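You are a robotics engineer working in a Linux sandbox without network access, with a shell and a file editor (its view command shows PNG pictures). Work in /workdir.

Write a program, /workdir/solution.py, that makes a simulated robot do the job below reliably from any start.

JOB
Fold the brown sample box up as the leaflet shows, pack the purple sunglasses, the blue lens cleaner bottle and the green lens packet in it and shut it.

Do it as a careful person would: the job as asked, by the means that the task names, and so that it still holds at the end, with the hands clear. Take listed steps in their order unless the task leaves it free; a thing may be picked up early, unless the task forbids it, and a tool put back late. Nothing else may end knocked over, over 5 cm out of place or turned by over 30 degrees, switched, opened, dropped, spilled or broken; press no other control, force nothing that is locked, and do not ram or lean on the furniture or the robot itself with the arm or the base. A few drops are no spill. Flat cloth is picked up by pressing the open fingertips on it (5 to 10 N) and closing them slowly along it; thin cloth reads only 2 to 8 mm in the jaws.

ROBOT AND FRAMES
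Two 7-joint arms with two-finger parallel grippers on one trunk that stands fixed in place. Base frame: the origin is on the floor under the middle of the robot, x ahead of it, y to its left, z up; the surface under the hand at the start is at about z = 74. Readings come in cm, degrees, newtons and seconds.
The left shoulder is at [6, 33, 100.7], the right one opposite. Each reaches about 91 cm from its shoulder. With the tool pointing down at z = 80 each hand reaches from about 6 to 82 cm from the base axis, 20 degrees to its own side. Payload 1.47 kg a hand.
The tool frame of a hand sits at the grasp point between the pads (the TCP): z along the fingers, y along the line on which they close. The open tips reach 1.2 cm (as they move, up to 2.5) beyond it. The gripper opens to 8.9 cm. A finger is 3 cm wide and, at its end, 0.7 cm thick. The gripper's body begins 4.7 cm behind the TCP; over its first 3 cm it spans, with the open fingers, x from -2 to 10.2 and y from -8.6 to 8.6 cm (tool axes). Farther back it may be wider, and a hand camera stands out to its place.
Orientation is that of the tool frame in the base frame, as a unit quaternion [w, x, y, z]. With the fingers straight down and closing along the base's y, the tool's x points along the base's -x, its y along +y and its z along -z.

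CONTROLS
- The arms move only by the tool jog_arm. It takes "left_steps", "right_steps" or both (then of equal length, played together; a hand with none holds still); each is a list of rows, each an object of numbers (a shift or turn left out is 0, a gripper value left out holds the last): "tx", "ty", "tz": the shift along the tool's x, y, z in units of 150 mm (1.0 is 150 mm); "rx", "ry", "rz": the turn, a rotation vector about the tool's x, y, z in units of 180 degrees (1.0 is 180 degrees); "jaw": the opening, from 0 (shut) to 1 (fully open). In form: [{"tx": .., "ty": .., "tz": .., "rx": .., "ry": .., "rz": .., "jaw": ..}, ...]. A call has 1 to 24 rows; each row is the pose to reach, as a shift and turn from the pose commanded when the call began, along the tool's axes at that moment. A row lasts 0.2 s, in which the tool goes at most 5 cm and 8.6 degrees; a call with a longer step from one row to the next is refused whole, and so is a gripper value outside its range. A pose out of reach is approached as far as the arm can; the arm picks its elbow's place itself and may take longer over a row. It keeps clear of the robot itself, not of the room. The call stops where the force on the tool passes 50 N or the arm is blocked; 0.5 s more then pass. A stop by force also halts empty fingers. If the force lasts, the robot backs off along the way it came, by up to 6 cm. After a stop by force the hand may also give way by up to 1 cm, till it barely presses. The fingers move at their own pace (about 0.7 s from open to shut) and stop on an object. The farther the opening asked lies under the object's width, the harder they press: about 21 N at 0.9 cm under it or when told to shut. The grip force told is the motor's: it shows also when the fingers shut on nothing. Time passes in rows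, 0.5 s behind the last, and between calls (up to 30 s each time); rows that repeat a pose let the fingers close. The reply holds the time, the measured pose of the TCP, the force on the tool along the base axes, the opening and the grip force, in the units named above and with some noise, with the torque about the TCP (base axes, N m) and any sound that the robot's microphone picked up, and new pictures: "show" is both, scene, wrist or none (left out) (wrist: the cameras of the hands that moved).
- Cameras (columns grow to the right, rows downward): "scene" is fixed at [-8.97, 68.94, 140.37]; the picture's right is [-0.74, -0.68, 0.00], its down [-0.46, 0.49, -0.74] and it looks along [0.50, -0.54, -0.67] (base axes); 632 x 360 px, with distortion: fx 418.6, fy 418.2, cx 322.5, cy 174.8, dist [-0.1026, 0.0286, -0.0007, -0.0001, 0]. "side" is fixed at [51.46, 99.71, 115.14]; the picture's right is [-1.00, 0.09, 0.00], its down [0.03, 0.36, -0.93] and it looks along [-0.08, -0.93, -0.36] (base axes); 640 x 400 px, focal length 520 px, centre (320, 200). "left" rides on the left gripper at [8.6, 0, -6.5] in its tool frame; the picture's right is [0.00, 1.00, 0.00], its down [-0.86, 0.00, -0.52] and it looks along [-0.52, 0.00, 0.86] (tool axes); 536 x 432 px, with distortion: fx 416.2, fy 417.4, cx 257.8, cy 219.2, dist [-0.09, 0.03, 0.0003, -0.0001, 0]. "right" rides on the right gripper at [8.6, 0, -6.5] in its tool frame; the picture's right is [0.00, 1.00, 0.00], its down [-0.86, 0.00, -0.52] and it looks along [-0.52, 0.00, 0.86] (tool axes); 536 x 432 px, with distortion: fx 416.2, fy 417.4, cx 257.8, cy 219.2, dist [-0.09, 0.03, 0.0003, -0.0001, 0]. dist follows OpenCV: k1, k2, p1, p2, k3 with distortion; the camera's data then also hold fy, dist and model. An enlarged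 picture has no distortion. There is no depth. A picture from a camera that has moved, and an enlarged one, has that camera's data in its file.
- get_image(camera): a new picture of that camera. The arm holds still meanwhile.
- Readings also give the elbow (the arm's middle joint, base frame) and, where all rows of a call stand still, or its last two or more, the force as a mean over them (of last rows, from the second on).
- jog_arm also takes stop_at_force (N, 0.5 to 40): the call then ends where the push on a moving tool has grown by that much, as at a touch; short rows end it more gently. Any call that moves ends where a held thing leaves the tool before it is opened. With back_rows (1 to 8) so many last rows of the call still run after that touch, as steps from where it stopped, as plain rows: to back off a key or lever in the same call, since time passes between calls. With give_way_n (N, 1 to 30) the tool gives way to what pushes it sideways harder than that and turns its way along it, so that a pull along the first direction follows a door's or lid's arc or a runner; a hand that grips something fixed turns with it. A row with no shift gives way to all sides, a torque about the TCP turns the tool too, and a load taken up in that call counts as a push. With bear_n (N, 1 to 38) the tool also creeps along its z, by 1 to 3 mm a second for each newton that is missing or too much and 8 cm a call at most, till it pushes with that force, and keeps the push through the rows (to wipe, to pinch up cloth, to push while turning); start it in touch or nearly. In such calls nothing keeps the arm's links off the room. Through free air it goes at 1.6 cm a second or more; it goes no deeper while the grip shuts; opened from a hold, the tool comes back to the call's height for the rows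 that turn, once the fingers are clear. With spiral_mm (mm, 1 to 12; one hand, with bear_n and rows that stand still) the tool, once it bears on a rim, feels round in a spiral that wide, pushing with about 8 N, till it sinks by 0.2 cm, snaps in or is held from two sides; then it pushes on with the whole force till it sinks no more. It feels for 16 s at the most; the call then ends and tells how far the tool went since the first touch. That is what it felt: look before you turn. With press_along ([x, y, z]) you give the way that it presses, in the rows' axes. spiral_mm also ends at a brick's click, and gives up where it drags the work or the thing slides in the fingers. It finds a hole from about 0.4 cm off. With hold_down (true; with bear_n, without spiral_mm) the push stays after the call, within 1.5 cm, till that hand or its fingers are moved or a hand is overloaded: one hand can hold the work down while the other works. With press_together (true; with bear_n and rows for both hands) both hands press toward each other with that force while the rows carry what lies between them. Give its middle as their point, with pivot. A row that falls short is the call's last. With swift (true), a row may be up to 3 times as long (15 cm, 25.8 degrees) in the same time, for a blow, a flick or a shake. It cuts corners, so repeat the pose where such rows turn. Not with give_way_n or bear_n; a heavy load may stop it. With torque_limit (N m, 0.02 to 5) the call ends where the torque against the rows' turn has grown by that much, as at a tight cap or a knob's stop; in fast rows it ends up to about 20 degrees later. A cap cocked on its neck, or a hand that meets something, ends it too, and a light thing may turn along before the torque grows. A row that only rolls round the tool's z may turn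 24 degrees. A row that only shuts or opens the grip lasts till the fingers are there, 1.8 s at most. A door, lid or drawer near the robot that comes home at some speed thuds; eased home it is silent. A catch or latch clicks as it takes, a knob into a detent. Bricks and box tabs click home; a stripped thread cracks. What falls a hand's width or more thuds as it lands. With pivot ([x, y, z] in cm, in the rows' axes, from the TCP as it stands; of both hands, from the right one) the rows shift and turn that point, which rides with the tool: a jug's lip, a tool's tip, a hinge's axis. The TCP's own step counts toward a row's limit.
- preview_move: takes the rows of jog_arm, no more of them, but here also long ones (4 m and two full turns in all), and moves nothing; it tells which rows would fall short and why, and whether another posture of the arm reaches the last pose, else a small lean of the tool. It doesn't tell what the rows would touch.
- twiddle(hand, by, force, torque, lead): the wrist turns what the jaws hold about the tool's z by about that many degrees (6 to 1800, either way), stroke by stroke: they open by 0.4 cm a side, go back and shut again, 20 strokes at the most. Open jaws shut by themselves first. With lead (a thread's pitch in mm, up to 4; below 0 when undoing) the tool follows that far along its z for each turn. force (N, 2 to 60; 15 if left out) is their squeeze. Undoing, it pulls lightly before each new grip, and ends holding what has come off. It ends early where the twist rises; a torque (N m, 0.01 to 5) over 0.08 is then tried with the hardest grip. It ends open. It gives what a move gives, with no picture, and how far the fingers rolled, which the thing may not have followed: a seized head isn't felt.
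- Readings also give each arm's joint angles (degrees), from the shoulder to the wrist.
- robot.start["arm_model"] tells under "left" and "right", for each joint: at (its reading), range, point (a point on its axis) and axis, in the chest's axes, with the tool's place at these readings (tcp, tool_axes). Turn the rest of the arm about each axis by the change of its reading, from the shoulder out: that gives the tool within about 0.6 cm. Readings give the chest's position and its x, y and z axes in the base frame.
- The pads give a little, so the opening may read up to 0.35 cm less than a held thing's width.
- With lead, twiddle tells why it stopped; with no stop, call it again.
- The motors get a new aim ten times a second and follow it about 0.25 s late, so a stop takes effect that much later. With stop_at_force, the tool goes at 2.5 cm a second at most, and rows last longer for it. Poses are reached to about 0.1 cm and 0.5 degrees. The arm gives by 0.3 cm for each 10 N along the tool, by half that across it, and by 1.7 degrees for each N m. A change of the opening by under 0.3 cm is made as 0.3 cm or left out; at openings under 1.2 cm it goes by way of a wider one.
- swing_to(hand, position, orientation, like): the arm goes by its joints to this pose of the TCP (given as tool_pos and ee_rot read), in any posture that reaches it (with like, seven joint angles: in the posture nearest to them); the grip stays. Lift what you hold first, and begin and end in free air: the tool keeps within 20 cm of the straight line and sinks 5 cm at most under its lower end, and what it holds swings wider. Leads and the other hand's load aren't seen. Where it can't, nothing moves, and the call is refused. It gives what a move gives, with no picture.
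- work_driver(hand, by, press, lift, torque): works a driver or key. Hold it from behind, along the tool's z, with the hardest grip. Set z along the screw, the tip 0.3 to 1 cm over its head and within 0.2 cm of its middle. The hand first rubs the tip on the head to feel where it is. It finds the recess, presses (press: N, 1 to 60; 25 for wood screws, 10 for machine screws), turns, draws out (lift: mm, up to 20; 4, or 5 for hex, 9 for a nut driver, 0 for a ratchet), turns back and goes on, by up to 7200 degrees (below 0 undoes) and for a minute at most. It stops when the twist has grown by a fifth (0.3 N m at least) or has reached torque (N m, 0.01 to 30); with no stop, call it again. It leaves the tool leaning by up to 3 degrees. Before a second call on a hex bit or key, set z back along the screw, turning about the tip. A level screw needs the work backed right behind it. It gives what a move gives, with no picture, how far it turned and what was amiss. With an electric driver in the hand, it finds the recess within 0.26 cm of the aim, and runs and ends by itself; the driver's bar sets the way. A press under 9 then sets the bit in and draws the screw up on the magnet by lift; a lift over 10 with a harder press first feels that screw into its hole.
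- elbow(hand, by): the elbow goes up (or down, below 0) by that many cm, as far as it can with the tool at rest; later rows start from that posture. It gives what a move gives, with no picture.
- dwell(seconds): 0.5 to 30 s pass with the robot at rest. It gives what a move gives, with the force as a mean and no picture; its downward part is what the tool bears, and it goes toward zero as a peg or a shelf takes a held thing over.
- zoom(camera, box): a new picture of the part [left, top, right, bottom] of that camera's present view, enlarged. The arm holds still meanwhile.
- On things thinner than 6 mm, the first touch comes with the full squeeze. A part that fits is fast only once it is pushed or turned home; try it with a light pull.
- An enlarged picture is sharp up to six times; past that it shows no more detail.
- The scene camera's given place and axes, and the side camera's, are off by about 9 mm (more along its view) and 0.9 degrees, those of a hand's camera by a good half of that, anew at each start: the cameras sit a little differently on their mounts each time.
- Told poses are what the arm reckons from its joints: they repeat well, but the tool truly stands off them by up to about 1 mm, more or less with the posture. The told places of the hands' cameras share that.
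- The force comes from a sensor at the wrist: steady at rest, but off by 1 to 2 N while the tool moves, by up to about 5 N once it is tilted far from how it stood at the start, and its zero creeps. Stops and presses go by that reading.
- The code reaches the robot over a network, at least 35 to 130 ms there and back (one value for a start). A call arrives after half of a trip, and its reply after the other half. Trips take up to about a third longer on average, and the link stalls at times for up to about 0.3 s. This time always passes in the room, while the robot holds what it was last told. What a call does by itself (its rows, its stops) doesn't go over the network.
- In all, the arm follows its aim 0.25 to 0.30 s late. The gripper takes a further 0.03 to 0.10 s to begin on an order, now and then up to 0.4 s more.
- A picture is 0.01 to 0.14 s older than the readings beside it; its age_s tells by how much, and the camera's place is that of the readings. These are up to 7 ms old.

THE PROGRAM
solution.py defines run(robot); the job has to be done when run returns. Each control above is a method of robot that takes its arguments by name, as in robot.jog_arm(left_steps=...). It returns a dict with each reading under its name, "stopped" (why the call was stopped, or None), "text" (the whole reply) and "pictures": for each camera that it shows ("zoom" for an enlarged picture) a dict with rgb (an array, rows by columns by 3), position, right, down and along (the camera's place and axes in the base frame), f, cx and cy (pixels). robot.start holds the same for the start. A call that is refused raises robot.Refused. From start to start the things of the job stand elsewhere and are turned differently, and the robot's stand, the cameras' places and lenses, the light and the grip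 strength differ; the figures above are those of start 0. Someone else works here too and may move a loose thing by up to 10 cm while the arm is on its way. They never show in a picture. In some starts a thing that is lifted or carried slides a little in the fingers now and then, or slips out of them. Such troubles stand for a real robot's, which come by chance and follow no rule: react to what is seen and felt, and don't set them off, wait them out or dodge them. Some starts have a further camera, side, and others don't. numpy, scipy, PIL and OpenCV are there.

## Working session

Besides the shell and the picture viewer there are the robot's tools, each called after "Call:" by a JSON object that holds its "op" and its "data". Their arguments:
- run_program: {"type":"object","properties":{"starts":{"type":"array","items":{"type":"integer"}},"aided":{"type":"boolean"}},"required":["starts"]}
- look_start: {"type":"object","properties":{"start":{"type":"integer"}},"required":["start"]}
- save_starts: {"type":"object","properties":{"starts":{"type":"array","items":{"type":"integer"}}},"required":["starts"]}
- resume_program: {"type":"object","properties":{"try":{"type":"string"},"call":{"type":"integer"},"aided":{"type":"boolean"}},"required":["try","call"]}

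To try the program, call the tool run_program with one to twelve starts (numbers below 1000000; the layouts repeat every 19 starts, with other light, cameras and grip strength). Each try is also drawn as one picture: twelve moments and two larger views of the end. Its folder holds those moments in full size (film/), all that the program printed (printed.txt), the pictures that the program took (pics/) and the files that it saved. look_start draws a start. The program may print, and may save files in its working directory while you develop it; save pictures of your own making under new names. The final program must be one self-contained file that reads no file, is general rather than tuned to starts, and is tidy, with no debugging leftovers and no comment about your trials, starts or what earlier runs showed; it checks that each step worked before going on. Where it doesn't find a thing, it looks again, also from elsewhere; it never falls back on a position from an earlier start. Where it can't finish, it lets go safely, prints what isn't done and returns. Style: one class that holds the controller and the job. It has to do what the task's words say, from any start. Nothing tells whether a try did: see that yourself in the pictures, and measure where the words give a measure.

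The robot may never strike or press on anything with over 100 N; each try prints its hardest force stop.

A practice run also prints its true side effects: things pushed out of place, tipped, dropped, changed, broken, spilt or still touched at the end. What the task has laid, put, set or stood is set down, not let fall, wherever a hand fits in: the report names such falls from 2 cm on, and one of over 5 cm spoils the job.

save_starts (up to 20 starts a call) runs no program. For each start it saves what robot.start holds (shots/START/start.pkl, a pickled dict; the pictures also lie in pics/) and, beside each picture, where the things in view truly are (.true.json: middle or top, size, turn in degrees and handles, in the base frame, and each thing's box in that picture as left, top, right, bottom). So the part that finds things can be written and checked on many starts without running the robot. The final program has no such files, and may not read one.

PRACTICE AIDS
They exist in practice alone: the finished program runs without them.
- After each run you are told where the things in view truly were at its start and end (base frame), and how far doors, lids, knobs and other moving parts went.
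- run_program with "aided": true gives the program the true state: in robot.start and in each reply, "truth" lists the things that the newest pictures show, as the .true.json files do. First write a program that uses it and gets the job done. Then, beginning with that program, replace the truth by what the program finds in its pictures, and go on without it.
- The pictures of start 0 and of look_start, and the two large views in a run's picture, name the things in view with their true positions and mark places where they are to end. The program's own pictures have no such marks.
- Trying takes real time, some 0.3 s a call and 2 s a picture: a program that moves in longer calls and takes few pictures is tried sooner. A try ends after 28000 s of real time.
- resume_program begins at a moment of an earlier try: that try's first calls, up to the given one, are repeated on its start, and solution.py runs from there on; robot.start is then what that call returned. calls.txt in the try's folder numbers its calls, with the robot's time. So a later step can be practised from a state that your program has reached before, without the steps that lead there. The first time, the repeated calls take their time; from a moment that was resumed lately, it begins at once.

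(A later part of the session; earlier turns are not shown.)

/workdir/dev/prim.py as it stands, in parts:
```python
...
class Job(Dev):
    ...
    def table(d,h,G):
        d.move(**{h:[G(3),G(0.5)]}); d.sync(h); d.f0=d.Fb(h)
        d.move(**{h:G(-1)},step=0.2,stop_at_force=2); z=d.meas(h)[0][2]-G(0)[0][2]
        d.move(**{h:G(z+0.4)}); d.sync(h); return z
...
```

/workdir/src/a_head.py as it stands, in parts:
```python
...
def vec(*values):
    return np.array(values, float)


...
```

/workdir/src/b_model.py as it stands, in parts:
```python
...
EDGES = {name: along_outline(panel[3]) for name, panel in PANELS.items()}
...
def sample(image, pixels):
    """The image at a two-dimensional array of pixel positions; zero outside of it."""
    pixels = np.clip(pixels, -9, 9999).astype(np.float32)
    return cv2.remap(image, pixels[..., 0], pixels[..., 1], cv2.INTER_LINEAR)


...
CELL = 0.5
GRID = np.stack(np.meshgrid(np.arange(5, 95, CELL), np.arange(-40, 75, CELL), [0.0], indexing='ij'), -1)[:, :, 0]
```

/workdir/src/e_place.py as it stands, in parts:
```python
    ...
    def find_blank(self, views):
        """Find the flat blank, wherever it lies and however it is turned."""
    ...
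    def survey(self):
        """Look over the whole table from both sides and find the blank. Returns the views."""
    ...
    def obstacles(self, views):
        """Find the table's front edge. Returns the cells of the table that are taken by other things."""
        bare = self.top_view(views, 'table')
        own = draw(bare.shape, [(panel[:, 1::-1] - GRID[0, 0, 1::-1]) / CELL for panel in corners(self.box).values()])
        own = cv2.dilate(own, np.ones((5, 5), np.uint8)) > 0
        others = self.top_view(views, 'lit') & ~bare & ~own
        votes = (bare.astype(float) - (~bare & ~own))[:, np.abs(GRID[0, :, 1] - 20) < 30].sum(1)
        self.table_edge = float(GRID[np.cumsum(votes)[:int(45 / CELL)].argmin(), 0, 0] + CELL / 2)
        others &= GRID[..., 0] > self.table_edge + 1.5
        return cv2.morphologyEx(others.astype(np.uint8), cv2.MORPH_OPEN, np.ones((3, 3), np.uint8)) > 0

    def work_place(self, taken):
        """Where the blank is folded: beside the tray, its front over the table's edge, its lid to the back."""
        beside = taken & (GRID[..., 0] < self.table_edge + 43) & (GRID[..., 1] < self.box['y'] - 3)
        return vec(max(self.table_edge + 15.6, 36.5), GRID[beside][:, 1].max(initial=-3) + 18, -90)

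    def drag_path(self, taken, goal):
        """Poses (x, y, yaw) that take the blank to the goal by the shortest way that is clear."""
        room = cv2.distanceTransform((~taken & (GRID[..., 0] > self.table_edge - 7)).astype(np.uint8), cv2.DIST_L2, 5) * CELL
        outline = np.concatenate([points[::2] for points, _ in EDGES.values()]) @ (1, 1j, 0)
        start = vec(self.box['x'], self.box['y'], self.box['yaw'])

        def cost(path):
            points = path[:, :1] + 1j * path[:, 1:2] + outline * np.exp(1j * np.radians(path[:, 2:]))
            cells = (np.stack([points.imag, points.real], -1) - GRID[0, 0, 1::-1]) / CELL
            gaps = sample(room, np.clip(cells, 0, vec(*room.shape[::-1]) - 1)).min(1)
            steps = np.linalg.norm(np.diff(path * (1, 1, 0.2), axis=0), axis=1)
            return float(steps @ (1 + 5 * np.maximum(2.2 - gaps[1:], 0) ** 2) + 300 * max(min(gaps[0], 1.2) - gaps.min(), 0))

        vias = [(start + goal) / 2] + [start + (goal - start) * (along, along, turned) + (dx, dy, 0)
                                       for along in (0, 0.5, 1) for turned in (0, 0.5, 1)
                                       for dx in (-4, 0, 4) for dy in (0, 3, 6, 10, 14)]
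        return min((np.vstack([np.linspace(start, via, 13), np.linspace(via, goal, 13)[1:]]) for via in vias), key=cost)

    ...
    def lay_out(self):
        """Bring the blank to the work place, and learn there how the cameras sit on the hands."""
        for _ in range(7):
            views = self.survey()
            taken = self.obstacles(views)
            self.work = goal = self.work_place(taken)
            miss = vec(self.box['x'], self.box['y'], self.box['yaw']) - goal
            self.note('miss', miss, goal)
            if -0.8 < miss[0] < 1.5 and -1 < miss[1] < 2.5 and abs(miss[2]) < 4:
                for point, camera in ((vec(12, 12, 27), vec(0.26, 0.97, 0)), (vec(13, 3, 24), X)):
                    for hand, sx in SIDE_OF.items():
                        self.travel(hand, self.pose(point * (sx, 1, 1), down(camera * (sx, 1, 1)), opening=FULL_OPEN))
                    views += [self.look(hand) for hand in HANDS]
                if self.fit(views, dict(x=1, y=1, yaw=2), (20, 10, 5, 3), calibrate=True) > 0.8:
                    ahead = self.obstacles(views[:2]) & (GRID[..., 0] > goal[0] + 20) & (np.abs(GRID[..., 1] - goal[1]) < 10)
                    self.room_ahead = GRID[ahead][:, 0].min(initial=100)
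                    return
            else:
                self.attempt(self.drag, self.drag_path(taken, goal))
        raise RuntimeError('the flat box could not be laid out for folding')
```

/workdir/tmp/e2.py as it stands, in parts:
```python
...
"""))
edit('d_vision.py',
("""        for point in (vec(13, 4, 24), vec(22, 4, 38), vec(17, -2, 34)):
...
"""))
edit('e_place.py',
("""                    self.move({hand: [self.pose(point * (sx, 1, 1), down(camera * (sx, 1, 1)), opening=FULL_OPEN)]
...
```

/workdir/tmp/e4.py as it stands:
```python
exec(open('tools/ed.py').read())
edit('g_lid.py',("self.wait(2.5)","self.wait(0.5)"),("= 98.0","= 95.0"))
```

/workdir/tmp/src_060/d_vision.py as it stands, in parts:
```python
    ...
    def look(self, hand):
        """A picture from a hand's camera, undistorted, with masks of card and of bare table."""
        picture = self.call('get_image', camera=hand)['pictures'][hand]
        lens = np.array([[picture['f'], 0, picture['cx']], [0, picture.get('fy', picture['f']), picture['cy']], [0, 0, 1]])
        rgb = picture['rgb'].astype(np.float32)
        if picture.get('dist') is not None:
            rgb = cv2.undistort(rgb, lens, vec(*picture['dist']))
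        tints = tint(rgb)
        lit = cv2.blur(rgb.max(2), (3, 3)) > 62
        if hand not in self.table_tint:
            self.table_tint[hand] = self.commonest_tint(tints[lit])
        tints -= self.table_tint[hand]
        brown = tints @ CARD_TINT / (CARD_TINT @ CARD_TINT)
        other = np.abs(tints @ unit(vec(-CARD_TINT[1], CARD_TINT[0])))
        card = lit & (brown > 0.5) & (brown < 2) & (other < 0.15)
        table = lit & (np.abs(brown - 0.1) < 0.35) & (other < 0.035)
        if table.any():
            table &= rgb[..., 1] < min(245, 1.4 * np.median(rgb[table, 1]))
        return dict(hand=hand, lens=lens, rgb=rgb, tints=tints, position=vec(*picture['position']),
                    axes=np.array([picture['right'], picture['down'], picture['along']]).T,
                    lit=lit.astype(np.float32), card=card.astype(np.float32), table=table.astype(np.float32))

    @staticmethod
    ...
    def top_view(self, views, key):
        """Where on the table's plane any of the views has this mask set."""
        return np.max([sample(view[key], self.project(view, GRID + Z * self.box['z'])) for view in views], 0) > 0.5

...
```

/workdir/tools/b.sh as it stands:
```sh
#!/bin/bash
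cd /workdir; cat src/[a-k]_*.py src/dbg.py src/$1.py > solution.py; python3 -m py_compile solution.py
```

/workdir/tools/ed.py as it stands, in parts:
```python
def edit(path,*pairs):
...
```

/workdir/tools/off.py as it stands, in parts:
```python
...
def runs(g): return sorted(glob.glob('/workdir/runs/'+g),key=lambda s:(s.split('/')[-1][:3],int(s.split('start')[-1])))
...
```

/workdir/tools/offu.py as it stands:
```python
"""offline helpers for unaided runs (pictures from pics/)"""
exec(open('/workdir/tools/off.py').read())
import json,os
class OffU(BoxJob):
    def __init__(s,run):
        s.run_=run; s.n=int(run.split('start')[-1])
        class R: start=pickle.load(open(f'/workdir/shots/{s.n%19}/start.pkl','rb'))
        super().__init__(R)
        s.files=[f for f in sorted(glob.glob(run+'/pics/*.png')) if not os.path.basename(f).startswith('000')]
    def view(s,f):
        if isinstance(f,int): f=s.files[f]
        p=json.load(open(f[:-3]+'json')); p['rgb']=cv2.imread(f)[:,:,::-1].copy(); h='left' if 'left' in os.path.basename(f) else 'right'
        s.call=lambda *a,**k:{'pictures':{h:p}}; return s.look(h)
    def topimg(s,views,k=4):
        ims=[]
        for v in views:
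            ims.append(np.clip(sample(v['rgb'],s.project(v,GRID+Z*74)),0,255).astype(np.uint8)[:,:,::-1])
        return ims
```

View /workdir/tmp/v.png

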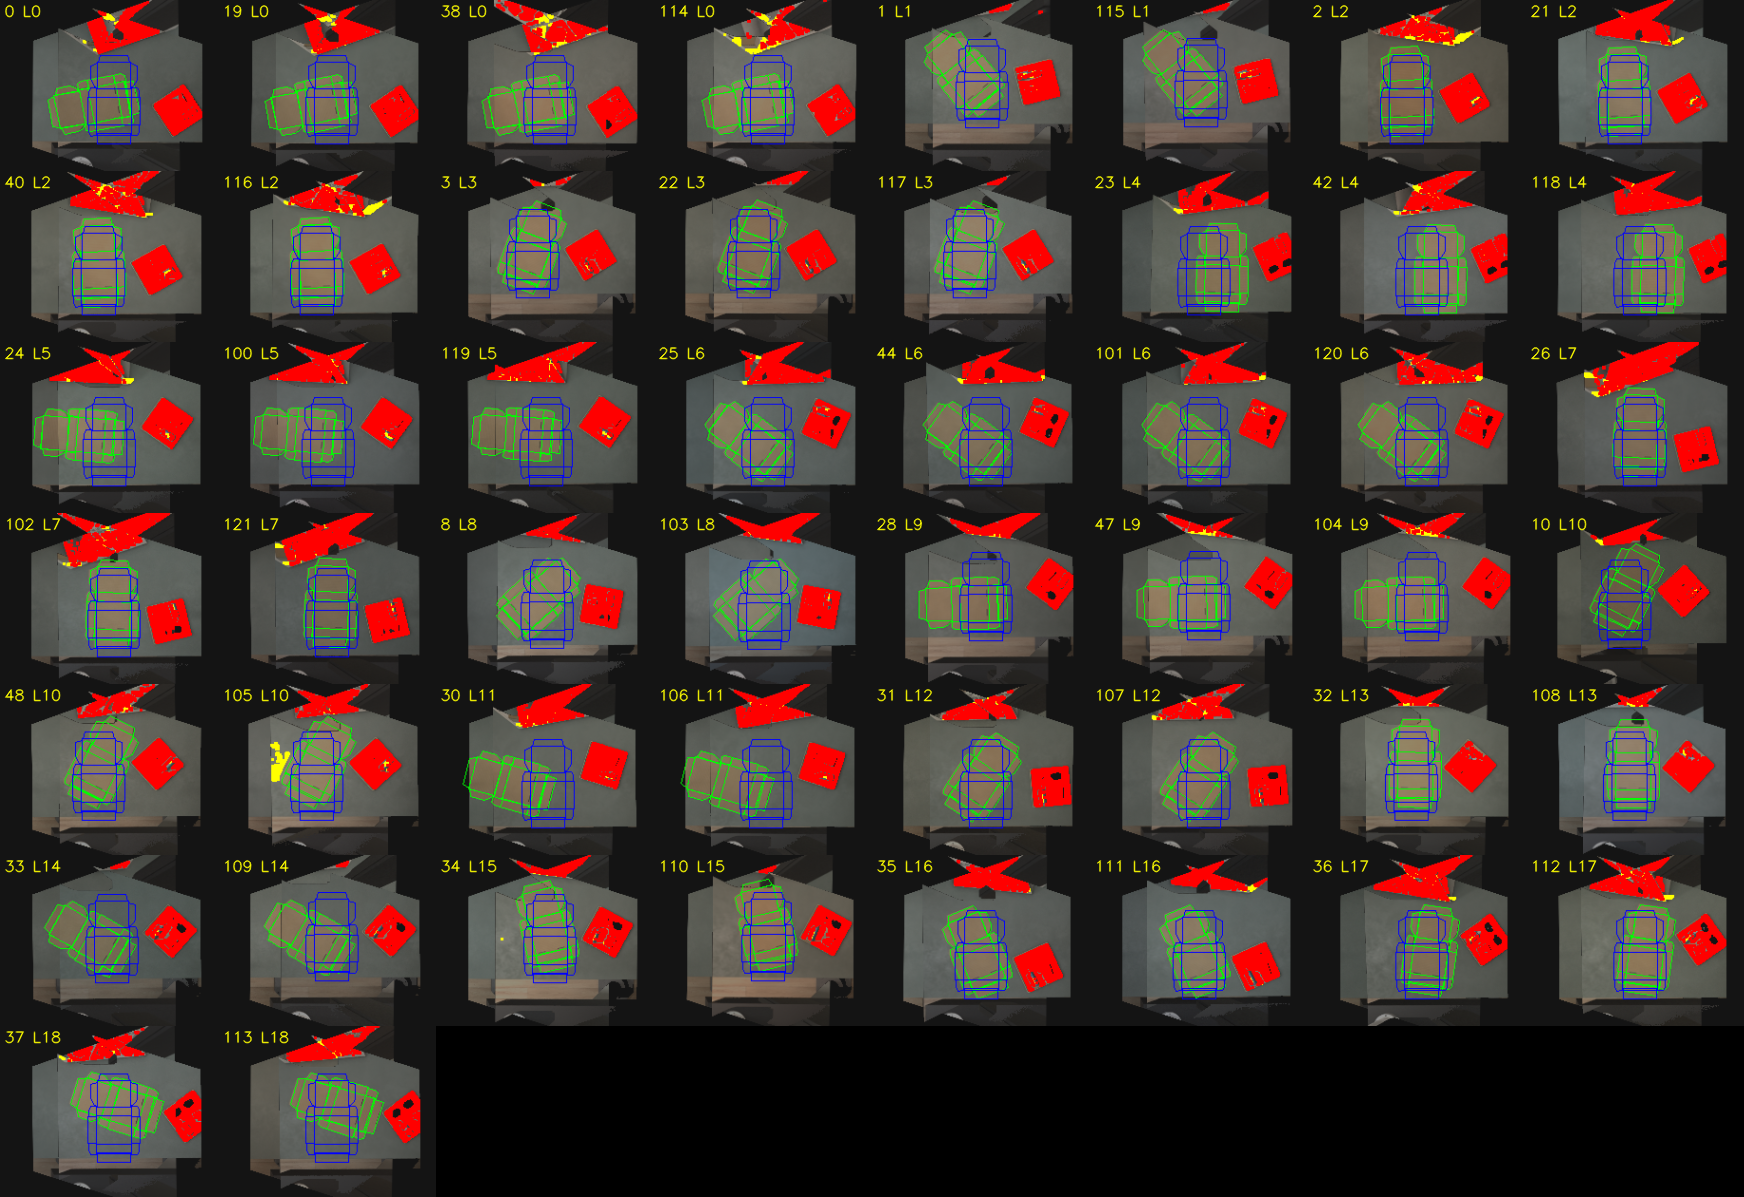

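```bash
cd /workdir && python3 - <<'EOF'
exec(open('tools/ed.py').read())
edit('d_vision.py',
("""        if table.any():
            table &= rgb[..., 1] < min(245, 1.4 * np.median(rgb[table, 1]))
        return dict(hand=hand, lens=lens, rgb=rgb, tints=tints, position=vec(*picture['position']),
                    axes=np.array([picture['right'], picture['down'], picture['along']]).T,
                    lit=lit.astype(np.float32), card=card.astype(np.float32), table=table.astype(np.float32))
""","""        bright = rgb[..., 1] >= (min(245, 1.4 * np.median(rgb[table, 1])) if table.any() else 245)
        masks = dict(lit=lit, card=card, table=table & ~bright, white=bright & ~card)
        return dict(hand=hand, lens=lens, rgb=rgb, tints=tints, position=vec(*picture['position']),
                    axes=np.array([picture['right'], picture['down'], picture['along']]).T,
                    **{key: mask.astype(np.float32) for key, mask in masks.items()})
"""),
("with masks of card and of bare table.","with masks of card, of bare table and of white things."))
edit('e_place.py',
('''        """Find the table's front edge. Returns the cells of the table that are taken by other things."""''',
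'''        """Find the table's front edge. Returns the cells of the table that are taken by other things.

        White that joins such a thing counts too: from one side, the table shows under the leaflet's stand.
        """'''),
("""        others = self.top_view(views, 'lit') & ~bare & ~own
""",""),
("""        others &= GRID[..., 0] > self.table_edge + 1.5
        return cv2.morphologyEx(others.astype(np.uint8), cv2.MORPH_OPEN, np.ones((3, 3), np.uint8)) > 0
""","""        others = self.top_view(views, 'lit') & ~own & (GRID[..., 0] > self.table_edge + 1.5)
        sure, likely = (cv2.morphologyEx((others & mask).astype(np.uint8), cv2.MORPH_OPEN, np.ones((3, 3), np.uint8))
                        for mask in (~bare, ~bare | self.top_view(views, 'white')))
        labels = cv2.connectedComponents(likely)[1]
        return np.isin(labels, labels[sure > 0])
"""))
EOF
cat > tmp/a.py <<'EOF'
exec(open('tools/offu.py').read())
ims=[];labs=[]
for r in runs('0[3-7]*'):
    n=int(r.split('start')[-1])
    if n%19: continue
    o=OffU(r)
    for i in range(len(o.files)-1):
        a,b=[json.load(open(f[:-3]+'json'))['position'] for f in o.files[i:i+2]]
        if abs(a[1]-60.7)<1 and abs(b[1]+33.6)<1:
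            v=[o.view(i),o.view(i+1)]; ok=o.find_blank(v); t=o.obstacles(v); g=o.work_place(t)
            far=t&(GRID[...,0]>58); c=GRID[far]; k=(c[:,0]-0.3*c[:,1]).argmin()
            p=o.drag_path(t,g)
            print(r.split('/')[-1],i,'box',vec(o.box['x'],o.box['y'],o.box['yaw']),'corner',c[k,:2],'via',p[12])
EOF
python3 tmp/a.py
```

```text
038_start0 0 box [40.75 19.77 10.74] corner [66.5 23.5] via [ 32.5  15.  -90. ]
039_start0 0 box [40.78 19.8  10.69] corner [67. 23.] via [ 32.5  15.  -90. ]
039_start0 4 box [40.75 19.73 10.66] corner [66.5 23.5] via [ 32.5  15.  -90. ]
039_start0 8 box [40.8  19.73 10.68] corner [66.5 23. ] via [ 32.5  15.  -90. ]
039_start0 12 box [40.79 19.68 10.72] corner [66.5 23. ] via [ 32.5  15.  -90. ]
039_start0 16 box [40.8  19.67 10.67] corner [66.5 23. ] via [ 32.5  15.  -90. ]
039_start0 20 box [40.8  19.69 10.68] corner [66.5 23. ] via [ 32.5  15.  -90. ]
039_start0 24 box [40.82 19.75 10.68] corner [67. 23.] via [ 32.5  15.  -90. ]
040_start0 0 box [40.78 19.8  10.69] corner [67. 23.] via [ 32.5  15.  -90. ]
040_start0 4 box [ 38.53  13.75 -29.54] corner [66.5 23.5] via [ 33.52  14.37 -90.  ]
040_start0 8 box [ 37.21  14.15 -77.17] corner [67.  23.5] via [ 36.5   15.   -77.17]
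040_start0 12 box [ 36.75  14.96 -85.86] corner [67.  23.5] via [ 36.5   15.   -87.93]
040_start0 16 box [ 36.55  15.03 -86.38] corner [67.  23.5] via [ 36.5   15.   -88.19]
040_start0 20 box [ 36.51  15.08 -86.84] corner [67.  23.5] via [ 36.5   15.   -88.42]
040_start0 24 box [ 36.56  15.07 -87.04] corner [67.  23.5] via [ 36.5   15.   -88.52]
044_start0 0 box [40.75 19.76 10.74] corner [66.5 23.5] via [ 32.5  15.  -90. ]
044_start0 4 box [ 37.41  16.57 -25.55] corner [66.5 23.5] via [ 32.96  15.78 -90.  ]
044_start0 8 box [ 35.98  15.91 -67.43] corner [67.  23.5] via [ 35.98  15.91 -78.71]
044_start0 12 box [ 36.95  14.84 -89.73] corner [67.5 24.5] via [ 36.95  14.84 -89.73]
053_start19 0 box [40.23 20.12 11.04] corner [66. 24.] via [ 32.5  15.  -90. ]
053_start19 4 box [ 38.63  16.83 -23.42] corner [66. 24.] via [ 32.5  15.  -90. ]
053_start19 8 box [ 34.13  14.86 -70.27] corner [66. 24.] via [ 35.32  14.93 -90.  ]
053_start19 12 box [ 37.    14.83 -85.2 ] corner [67.5 27. ] via [ 36.5  15.  -87.6]
053_start19 16 box [ 36.87  14.98 -89.76] corner [67.  24.5] via [ 36.87  14.98 -89.76]
058_start38 0 box [40.26 20.74 10.46] corner [66. 23.] via [ 32.5  15.  -90. ]
058_start38 4 box [ 35.93  16.76 -27.67] corner [67.  24.5] via [ 32.5   15.   -58.83]
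058_start38 8 box [ 35.75  15.34 -74.32] corner [67. 25.] via [ 35.75  15.34 -90.  ]
058_start38 12 box [ 37.38  14.3  -86.04] corner [68.  24.5] via [ 36.94  14.65 -86.04]
070_start114 0 box [40.73 19.5  10.88] corner [67.  24.5] via [ 32.5  15.  -90. ]
070_start114 4 box [ 40.13  16.84 -30.97] corner [67.  25.5] via [ 34.32  15.92 -60.48]
070_start114 8 box [ 38.31  14.83 -70.45] corner [70.  20.5] via [ 36.5   15.   -80.23]
070_start114 12 box [ 38.36  14.77 -79.45] corner [70.  15.5] via [ 38.36  14.77 -79.45]
070_start114 16 box [ 38.04  15.03 -81.59] corner [69.5 14.5] via [ 36.5  15.  -90. ]
070_start114 20 box [ 38.08  15.14 -81.8 ] corner [69.5 14. ] via [ 38.08  15.14 -81.8 ]
070_start114 24 box [ 37.96  14.99 -82.42] corner [69.5 14. ] via [ 36.5  15.  -90. ]
```

```bash
cd /workdir && cp src/e_place.py tmp/e_place_old.py && python3 - <<'EOF'
exec(open('tools/ed.py').read())
edit('e_place.py',
("GRID[..., 0] > self.table_edge - 7)","GRID[..., 0] > self.table_edge - 8.5)"),
("(1 + 5 * np.maximum(2.2 - gaps[1:], 0) ** 2)","(1 + 5 * np.maximum(3.5 - gaps[1:], 0) ** 2)"),
("""        for _ in range(7):
            views = self.survey()""","""        for slack in (1, 1, 1, 1, 1, 1.5, 2, 2.5, 3):
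            views = self.survey()"""),
("""            miss = vec(self.box['x'], self.box['y'], self.box['yaw']) - goal
""","""            miss = (vec(self.box['x'], self.box['y'], self.box['yaw']) - goal) / slack
"""))
EOF
cat > tmp/b.py <<'EOF'
exec(open('tools/offu.py').read())
import textwrap
ns=dict(globals()); exec('class Old(OffU):\n'+open('tmp/e_place_old.py').read(),ns)
R=pickle.load(open('tmp/surveys2.pkl','rb')); ims=[];labs=[]; done=set()
for n,box,mount,tt,vs in R:
    o=OffU(f'/workdir/runs/x_start{n}'); o.box,o.mount=box,mount
    for v in vs:
        g=v['rgb'][...,1]; med=np.median(g[v['table']>0]); v['white']=(g>min(245,1.4*med)).astype(np.float32)*(1-v['card'])
    t=o.obstacles(vs); g=o.work_place(t)
    room=cv2.distanceTransform((~t).astype(np.uint8),cv2.DIST_L2,5)*CELL
    outline = np.concatenate([points[::2] for points, _ in EDGES.values()]) @ (1, 1j, 0)
    def gaps(path):
        points = path[:, :1] + 1j * path[:, 1:2] + outline * np.exp(1j * np.radians(path[:, 2:]))
        cells = (np.stack([points.imag, points.real], -1) - GRID[0, 0, 1::-1]) / CELL
        return sample(room, np.clip(cells, 0, vec(*room.shape[::-1]) - 1)).min(1)
    a=ns['Old'].drag_path(o,t,g); b=o.drag_path(t,g)
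    if n%19 not in done or n%19==0 or np.abs(a-b).max()>0.1:
        print(n,n%19,a[0].round(0),g.round(1),'old',a[12].round(0),gaps(a)[[0,-1]].round(1),gaps(a)[3:-3].min().round(1),'new',b[12].round(0) if np.abs(a-b).max()>0.1 else 'same',gaps(b)[3:-3].min().round(1))
    done.add(n%19)
EOF
python3 tmp/b.py; cat src/t1.py
```

```text
0 0 [41. 20. 11.] [ 36.5  15.  -90. ] old [ 32.  15. -90.] [8.3 1. ] 2.0 new same 2.0
19 0 [40. 20. 11.] [ 36.5  15.  -90. ] old [ 32.  15. -90.] [8.3 0.5] 1.5 new same 1.5
38 0 [40. 21. 10.] [ 36.5  15.  -90. ] old [ 32.  15. -90.] [8.4 0.5] 1.5 new same 1.5
114 0 [41. 20. 11.] [ 36.5  15.  -90. ] old [ 32.  15. -90.] [8.2 0.7] 1.7 new same 1.7
1 1 [ 52.  23. -51.] [ 44.8  17.  -90. ] old [ 52.  23. -51.] [7.9 5.2] 7.6 new same 7.6
2 2 [ 41.  23. -88.] [ 36.5  23.  -90. ] old [ 39.  23. -89.] [3.2 4.5] 3.7 new [ 41.  23. -88.] 3.2
3 3 [  49.   26. -111.] [ 45.4  24.  -90. ] old [  47.   25. -100.] [3.9 4.5] 3.9 new same 3.9
23 4 [ 38.   5. -91.] [ 36.5  15.  -90. ] old [ 38.   5. -91.] [4.3 7.1] 4.3 new same 4.3
24 5 [46. 27. -4.] [ 36.5  17.5 -90. ] old [ 41.  22. -47.] [10.2  5.1] 5.0 new same 5.0
25 6 [ 40.  21. -37.] [ 36.5  15.  -90. ] old [ 38.  18. -63.] [7.7 5.1] 5.3 new same 5.3
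26 7 [ 41.  15. -91.] [ 36.5  15.  -90. ] old [ 41.  15. -91.] [1.3 4.9] 1.3 new [ 36.  15. -91.] 2.3
102 7 [ 41.  16. -92.] [ 36.5  15.  -90. ] old [ 36.  15. -90.] [1.7 4.3] 2.2 new [ 36.  15. -92.] 2.3
121 7 [ 42.  16. -92.] [ 36.5  15.  -90. ] old [ 36.  15. -90.] [1.5 4.3] 2.5 new [ 36.  15. -92.] 2.6
8 8 [  46.   25. -138.] [ 40.8  16.5 -90. ] old [  44.   21. -114.] [3.1 4.3] 3.3 new [  45.   22. -114.] 3.8
103 8 [  46.   25. -138.] [ 40.4  17.  -90. ] old [  43.   21. -114.] [3.1 4.3] 3.4 new [ 40.  17. -90.] 3.7
28 9 [47. 21.  1.] [ 44.8  15.  -90. ] old [47. 21.  1.] [11.  8.] 8.6 new same 8.6
10 10 [  49.   24. -116.] [ 40.8  23.  -90. ] old [  49.   24. -116.] [1.9 5.2] 1.9 new [  45.   27. -116.] 2.2
48 10 [  49.   24. -117.] [ 40.4  23.  -90. ] old [  40.   23. -103.] [1.7 5.2] 2.2 new [  40.   26. -103.] 2.5
105 10 [  49.   24. -117.] [ 40.4  23.  -90. ] old [  40.   24. -103.] [1.7 5. ] 2.4 new [  45.   27. -117.] 2.2
30 11 [ 41.  31. -15.] [ 36.5  16.  -90. ] old [ 41.  31. -15.] [14.1  4.5] 4.6 new same 4.6
31 12 [  41.   20. -124.] [ 36.5  15.  -90. ] old [  41.   20. -124.] [ 7.2 10.7] 7.2 new same 7.2
32 13 [ 47.  18. -91.] [ 40.4  20.5 -90. ] old [ 47.  18. -91.] [2.3 4.5] 2.3 new [ 44.  20. -90.] 2.8
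108 13 [ 47.  18. -90.] [ 40.4  20.5 -90. ] old [ 44.  19. -90.] [2.2 4.5] 2.5 new [ 44.  20. -90.] 2.8
33 14 [ 48.  23. -30.] [ 44.8  16.  -90. ] old [ 47.  19. -60.] [7.5 4.5] 6.1 new same 6.1
34 15 [ 51.  15. -76.] [ 44.8  15.  -90. ] old [ 45.  15. -90.] [2.7 4.3] 4.3 new same 4.3
110 15 [ 52.  15. -77.] [ 45.8  15.  -90. ] old [ 49.  15. -83.] [2.8 4.3] 3.6 new [ 46.  15. -90.] 4.1
35 16 [ 38.  18. -68.] [ 36.5  17.5 -90. ] old [ 37.  18. -79.] [3.5 4.3] 3.9 new same 3.9
36 17 [ 39.  11. -98.] [ 36.5  15.  -90. ] old [ 38.  13. -94.] [2.8 5.7] 3.5 new [ 39.  11. -98.] 2.8
112 17 [ 39.  12. -98.] [ 36.5  15.  -90. ] old [ 38.  14. -94.] [2.7 6. ] 3.2 new [ 36.  15. -90.] 3.9
37 18 [ 52.   8. -17.] [ 40.4  15.  -90. ] old [ 46.  14. -54.] [2.2 7.8] 2.4 new [ 52.  11. -17.] 3.0
113 18 [ 52.   7. -17.] [ 40.4  15.  -90. ] old [ 52.   7. -17.] [2.4 7.3] 2.1 new [ 52.  10. -17.] 3.2
def main(d):
    d.swing('left',(vec(45,52,116),down(Y),FULL_OPEN))
    d.swing('right',(vec(45,-25,116),down(-Y),FULL_OPEN))
    for h in HANDS: d.call('get_image',camera=h)
    d.call('get_image',camera='scene')
```

```bash
cd /workdir && cat > src/t1.py <<'EOF'
def main(d):
    d.tag='lay_out'; d.lay_out(); print('room',d.room_ahead)
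EOF
tools/b.sh t1; echo ok
```

```text
ok
```

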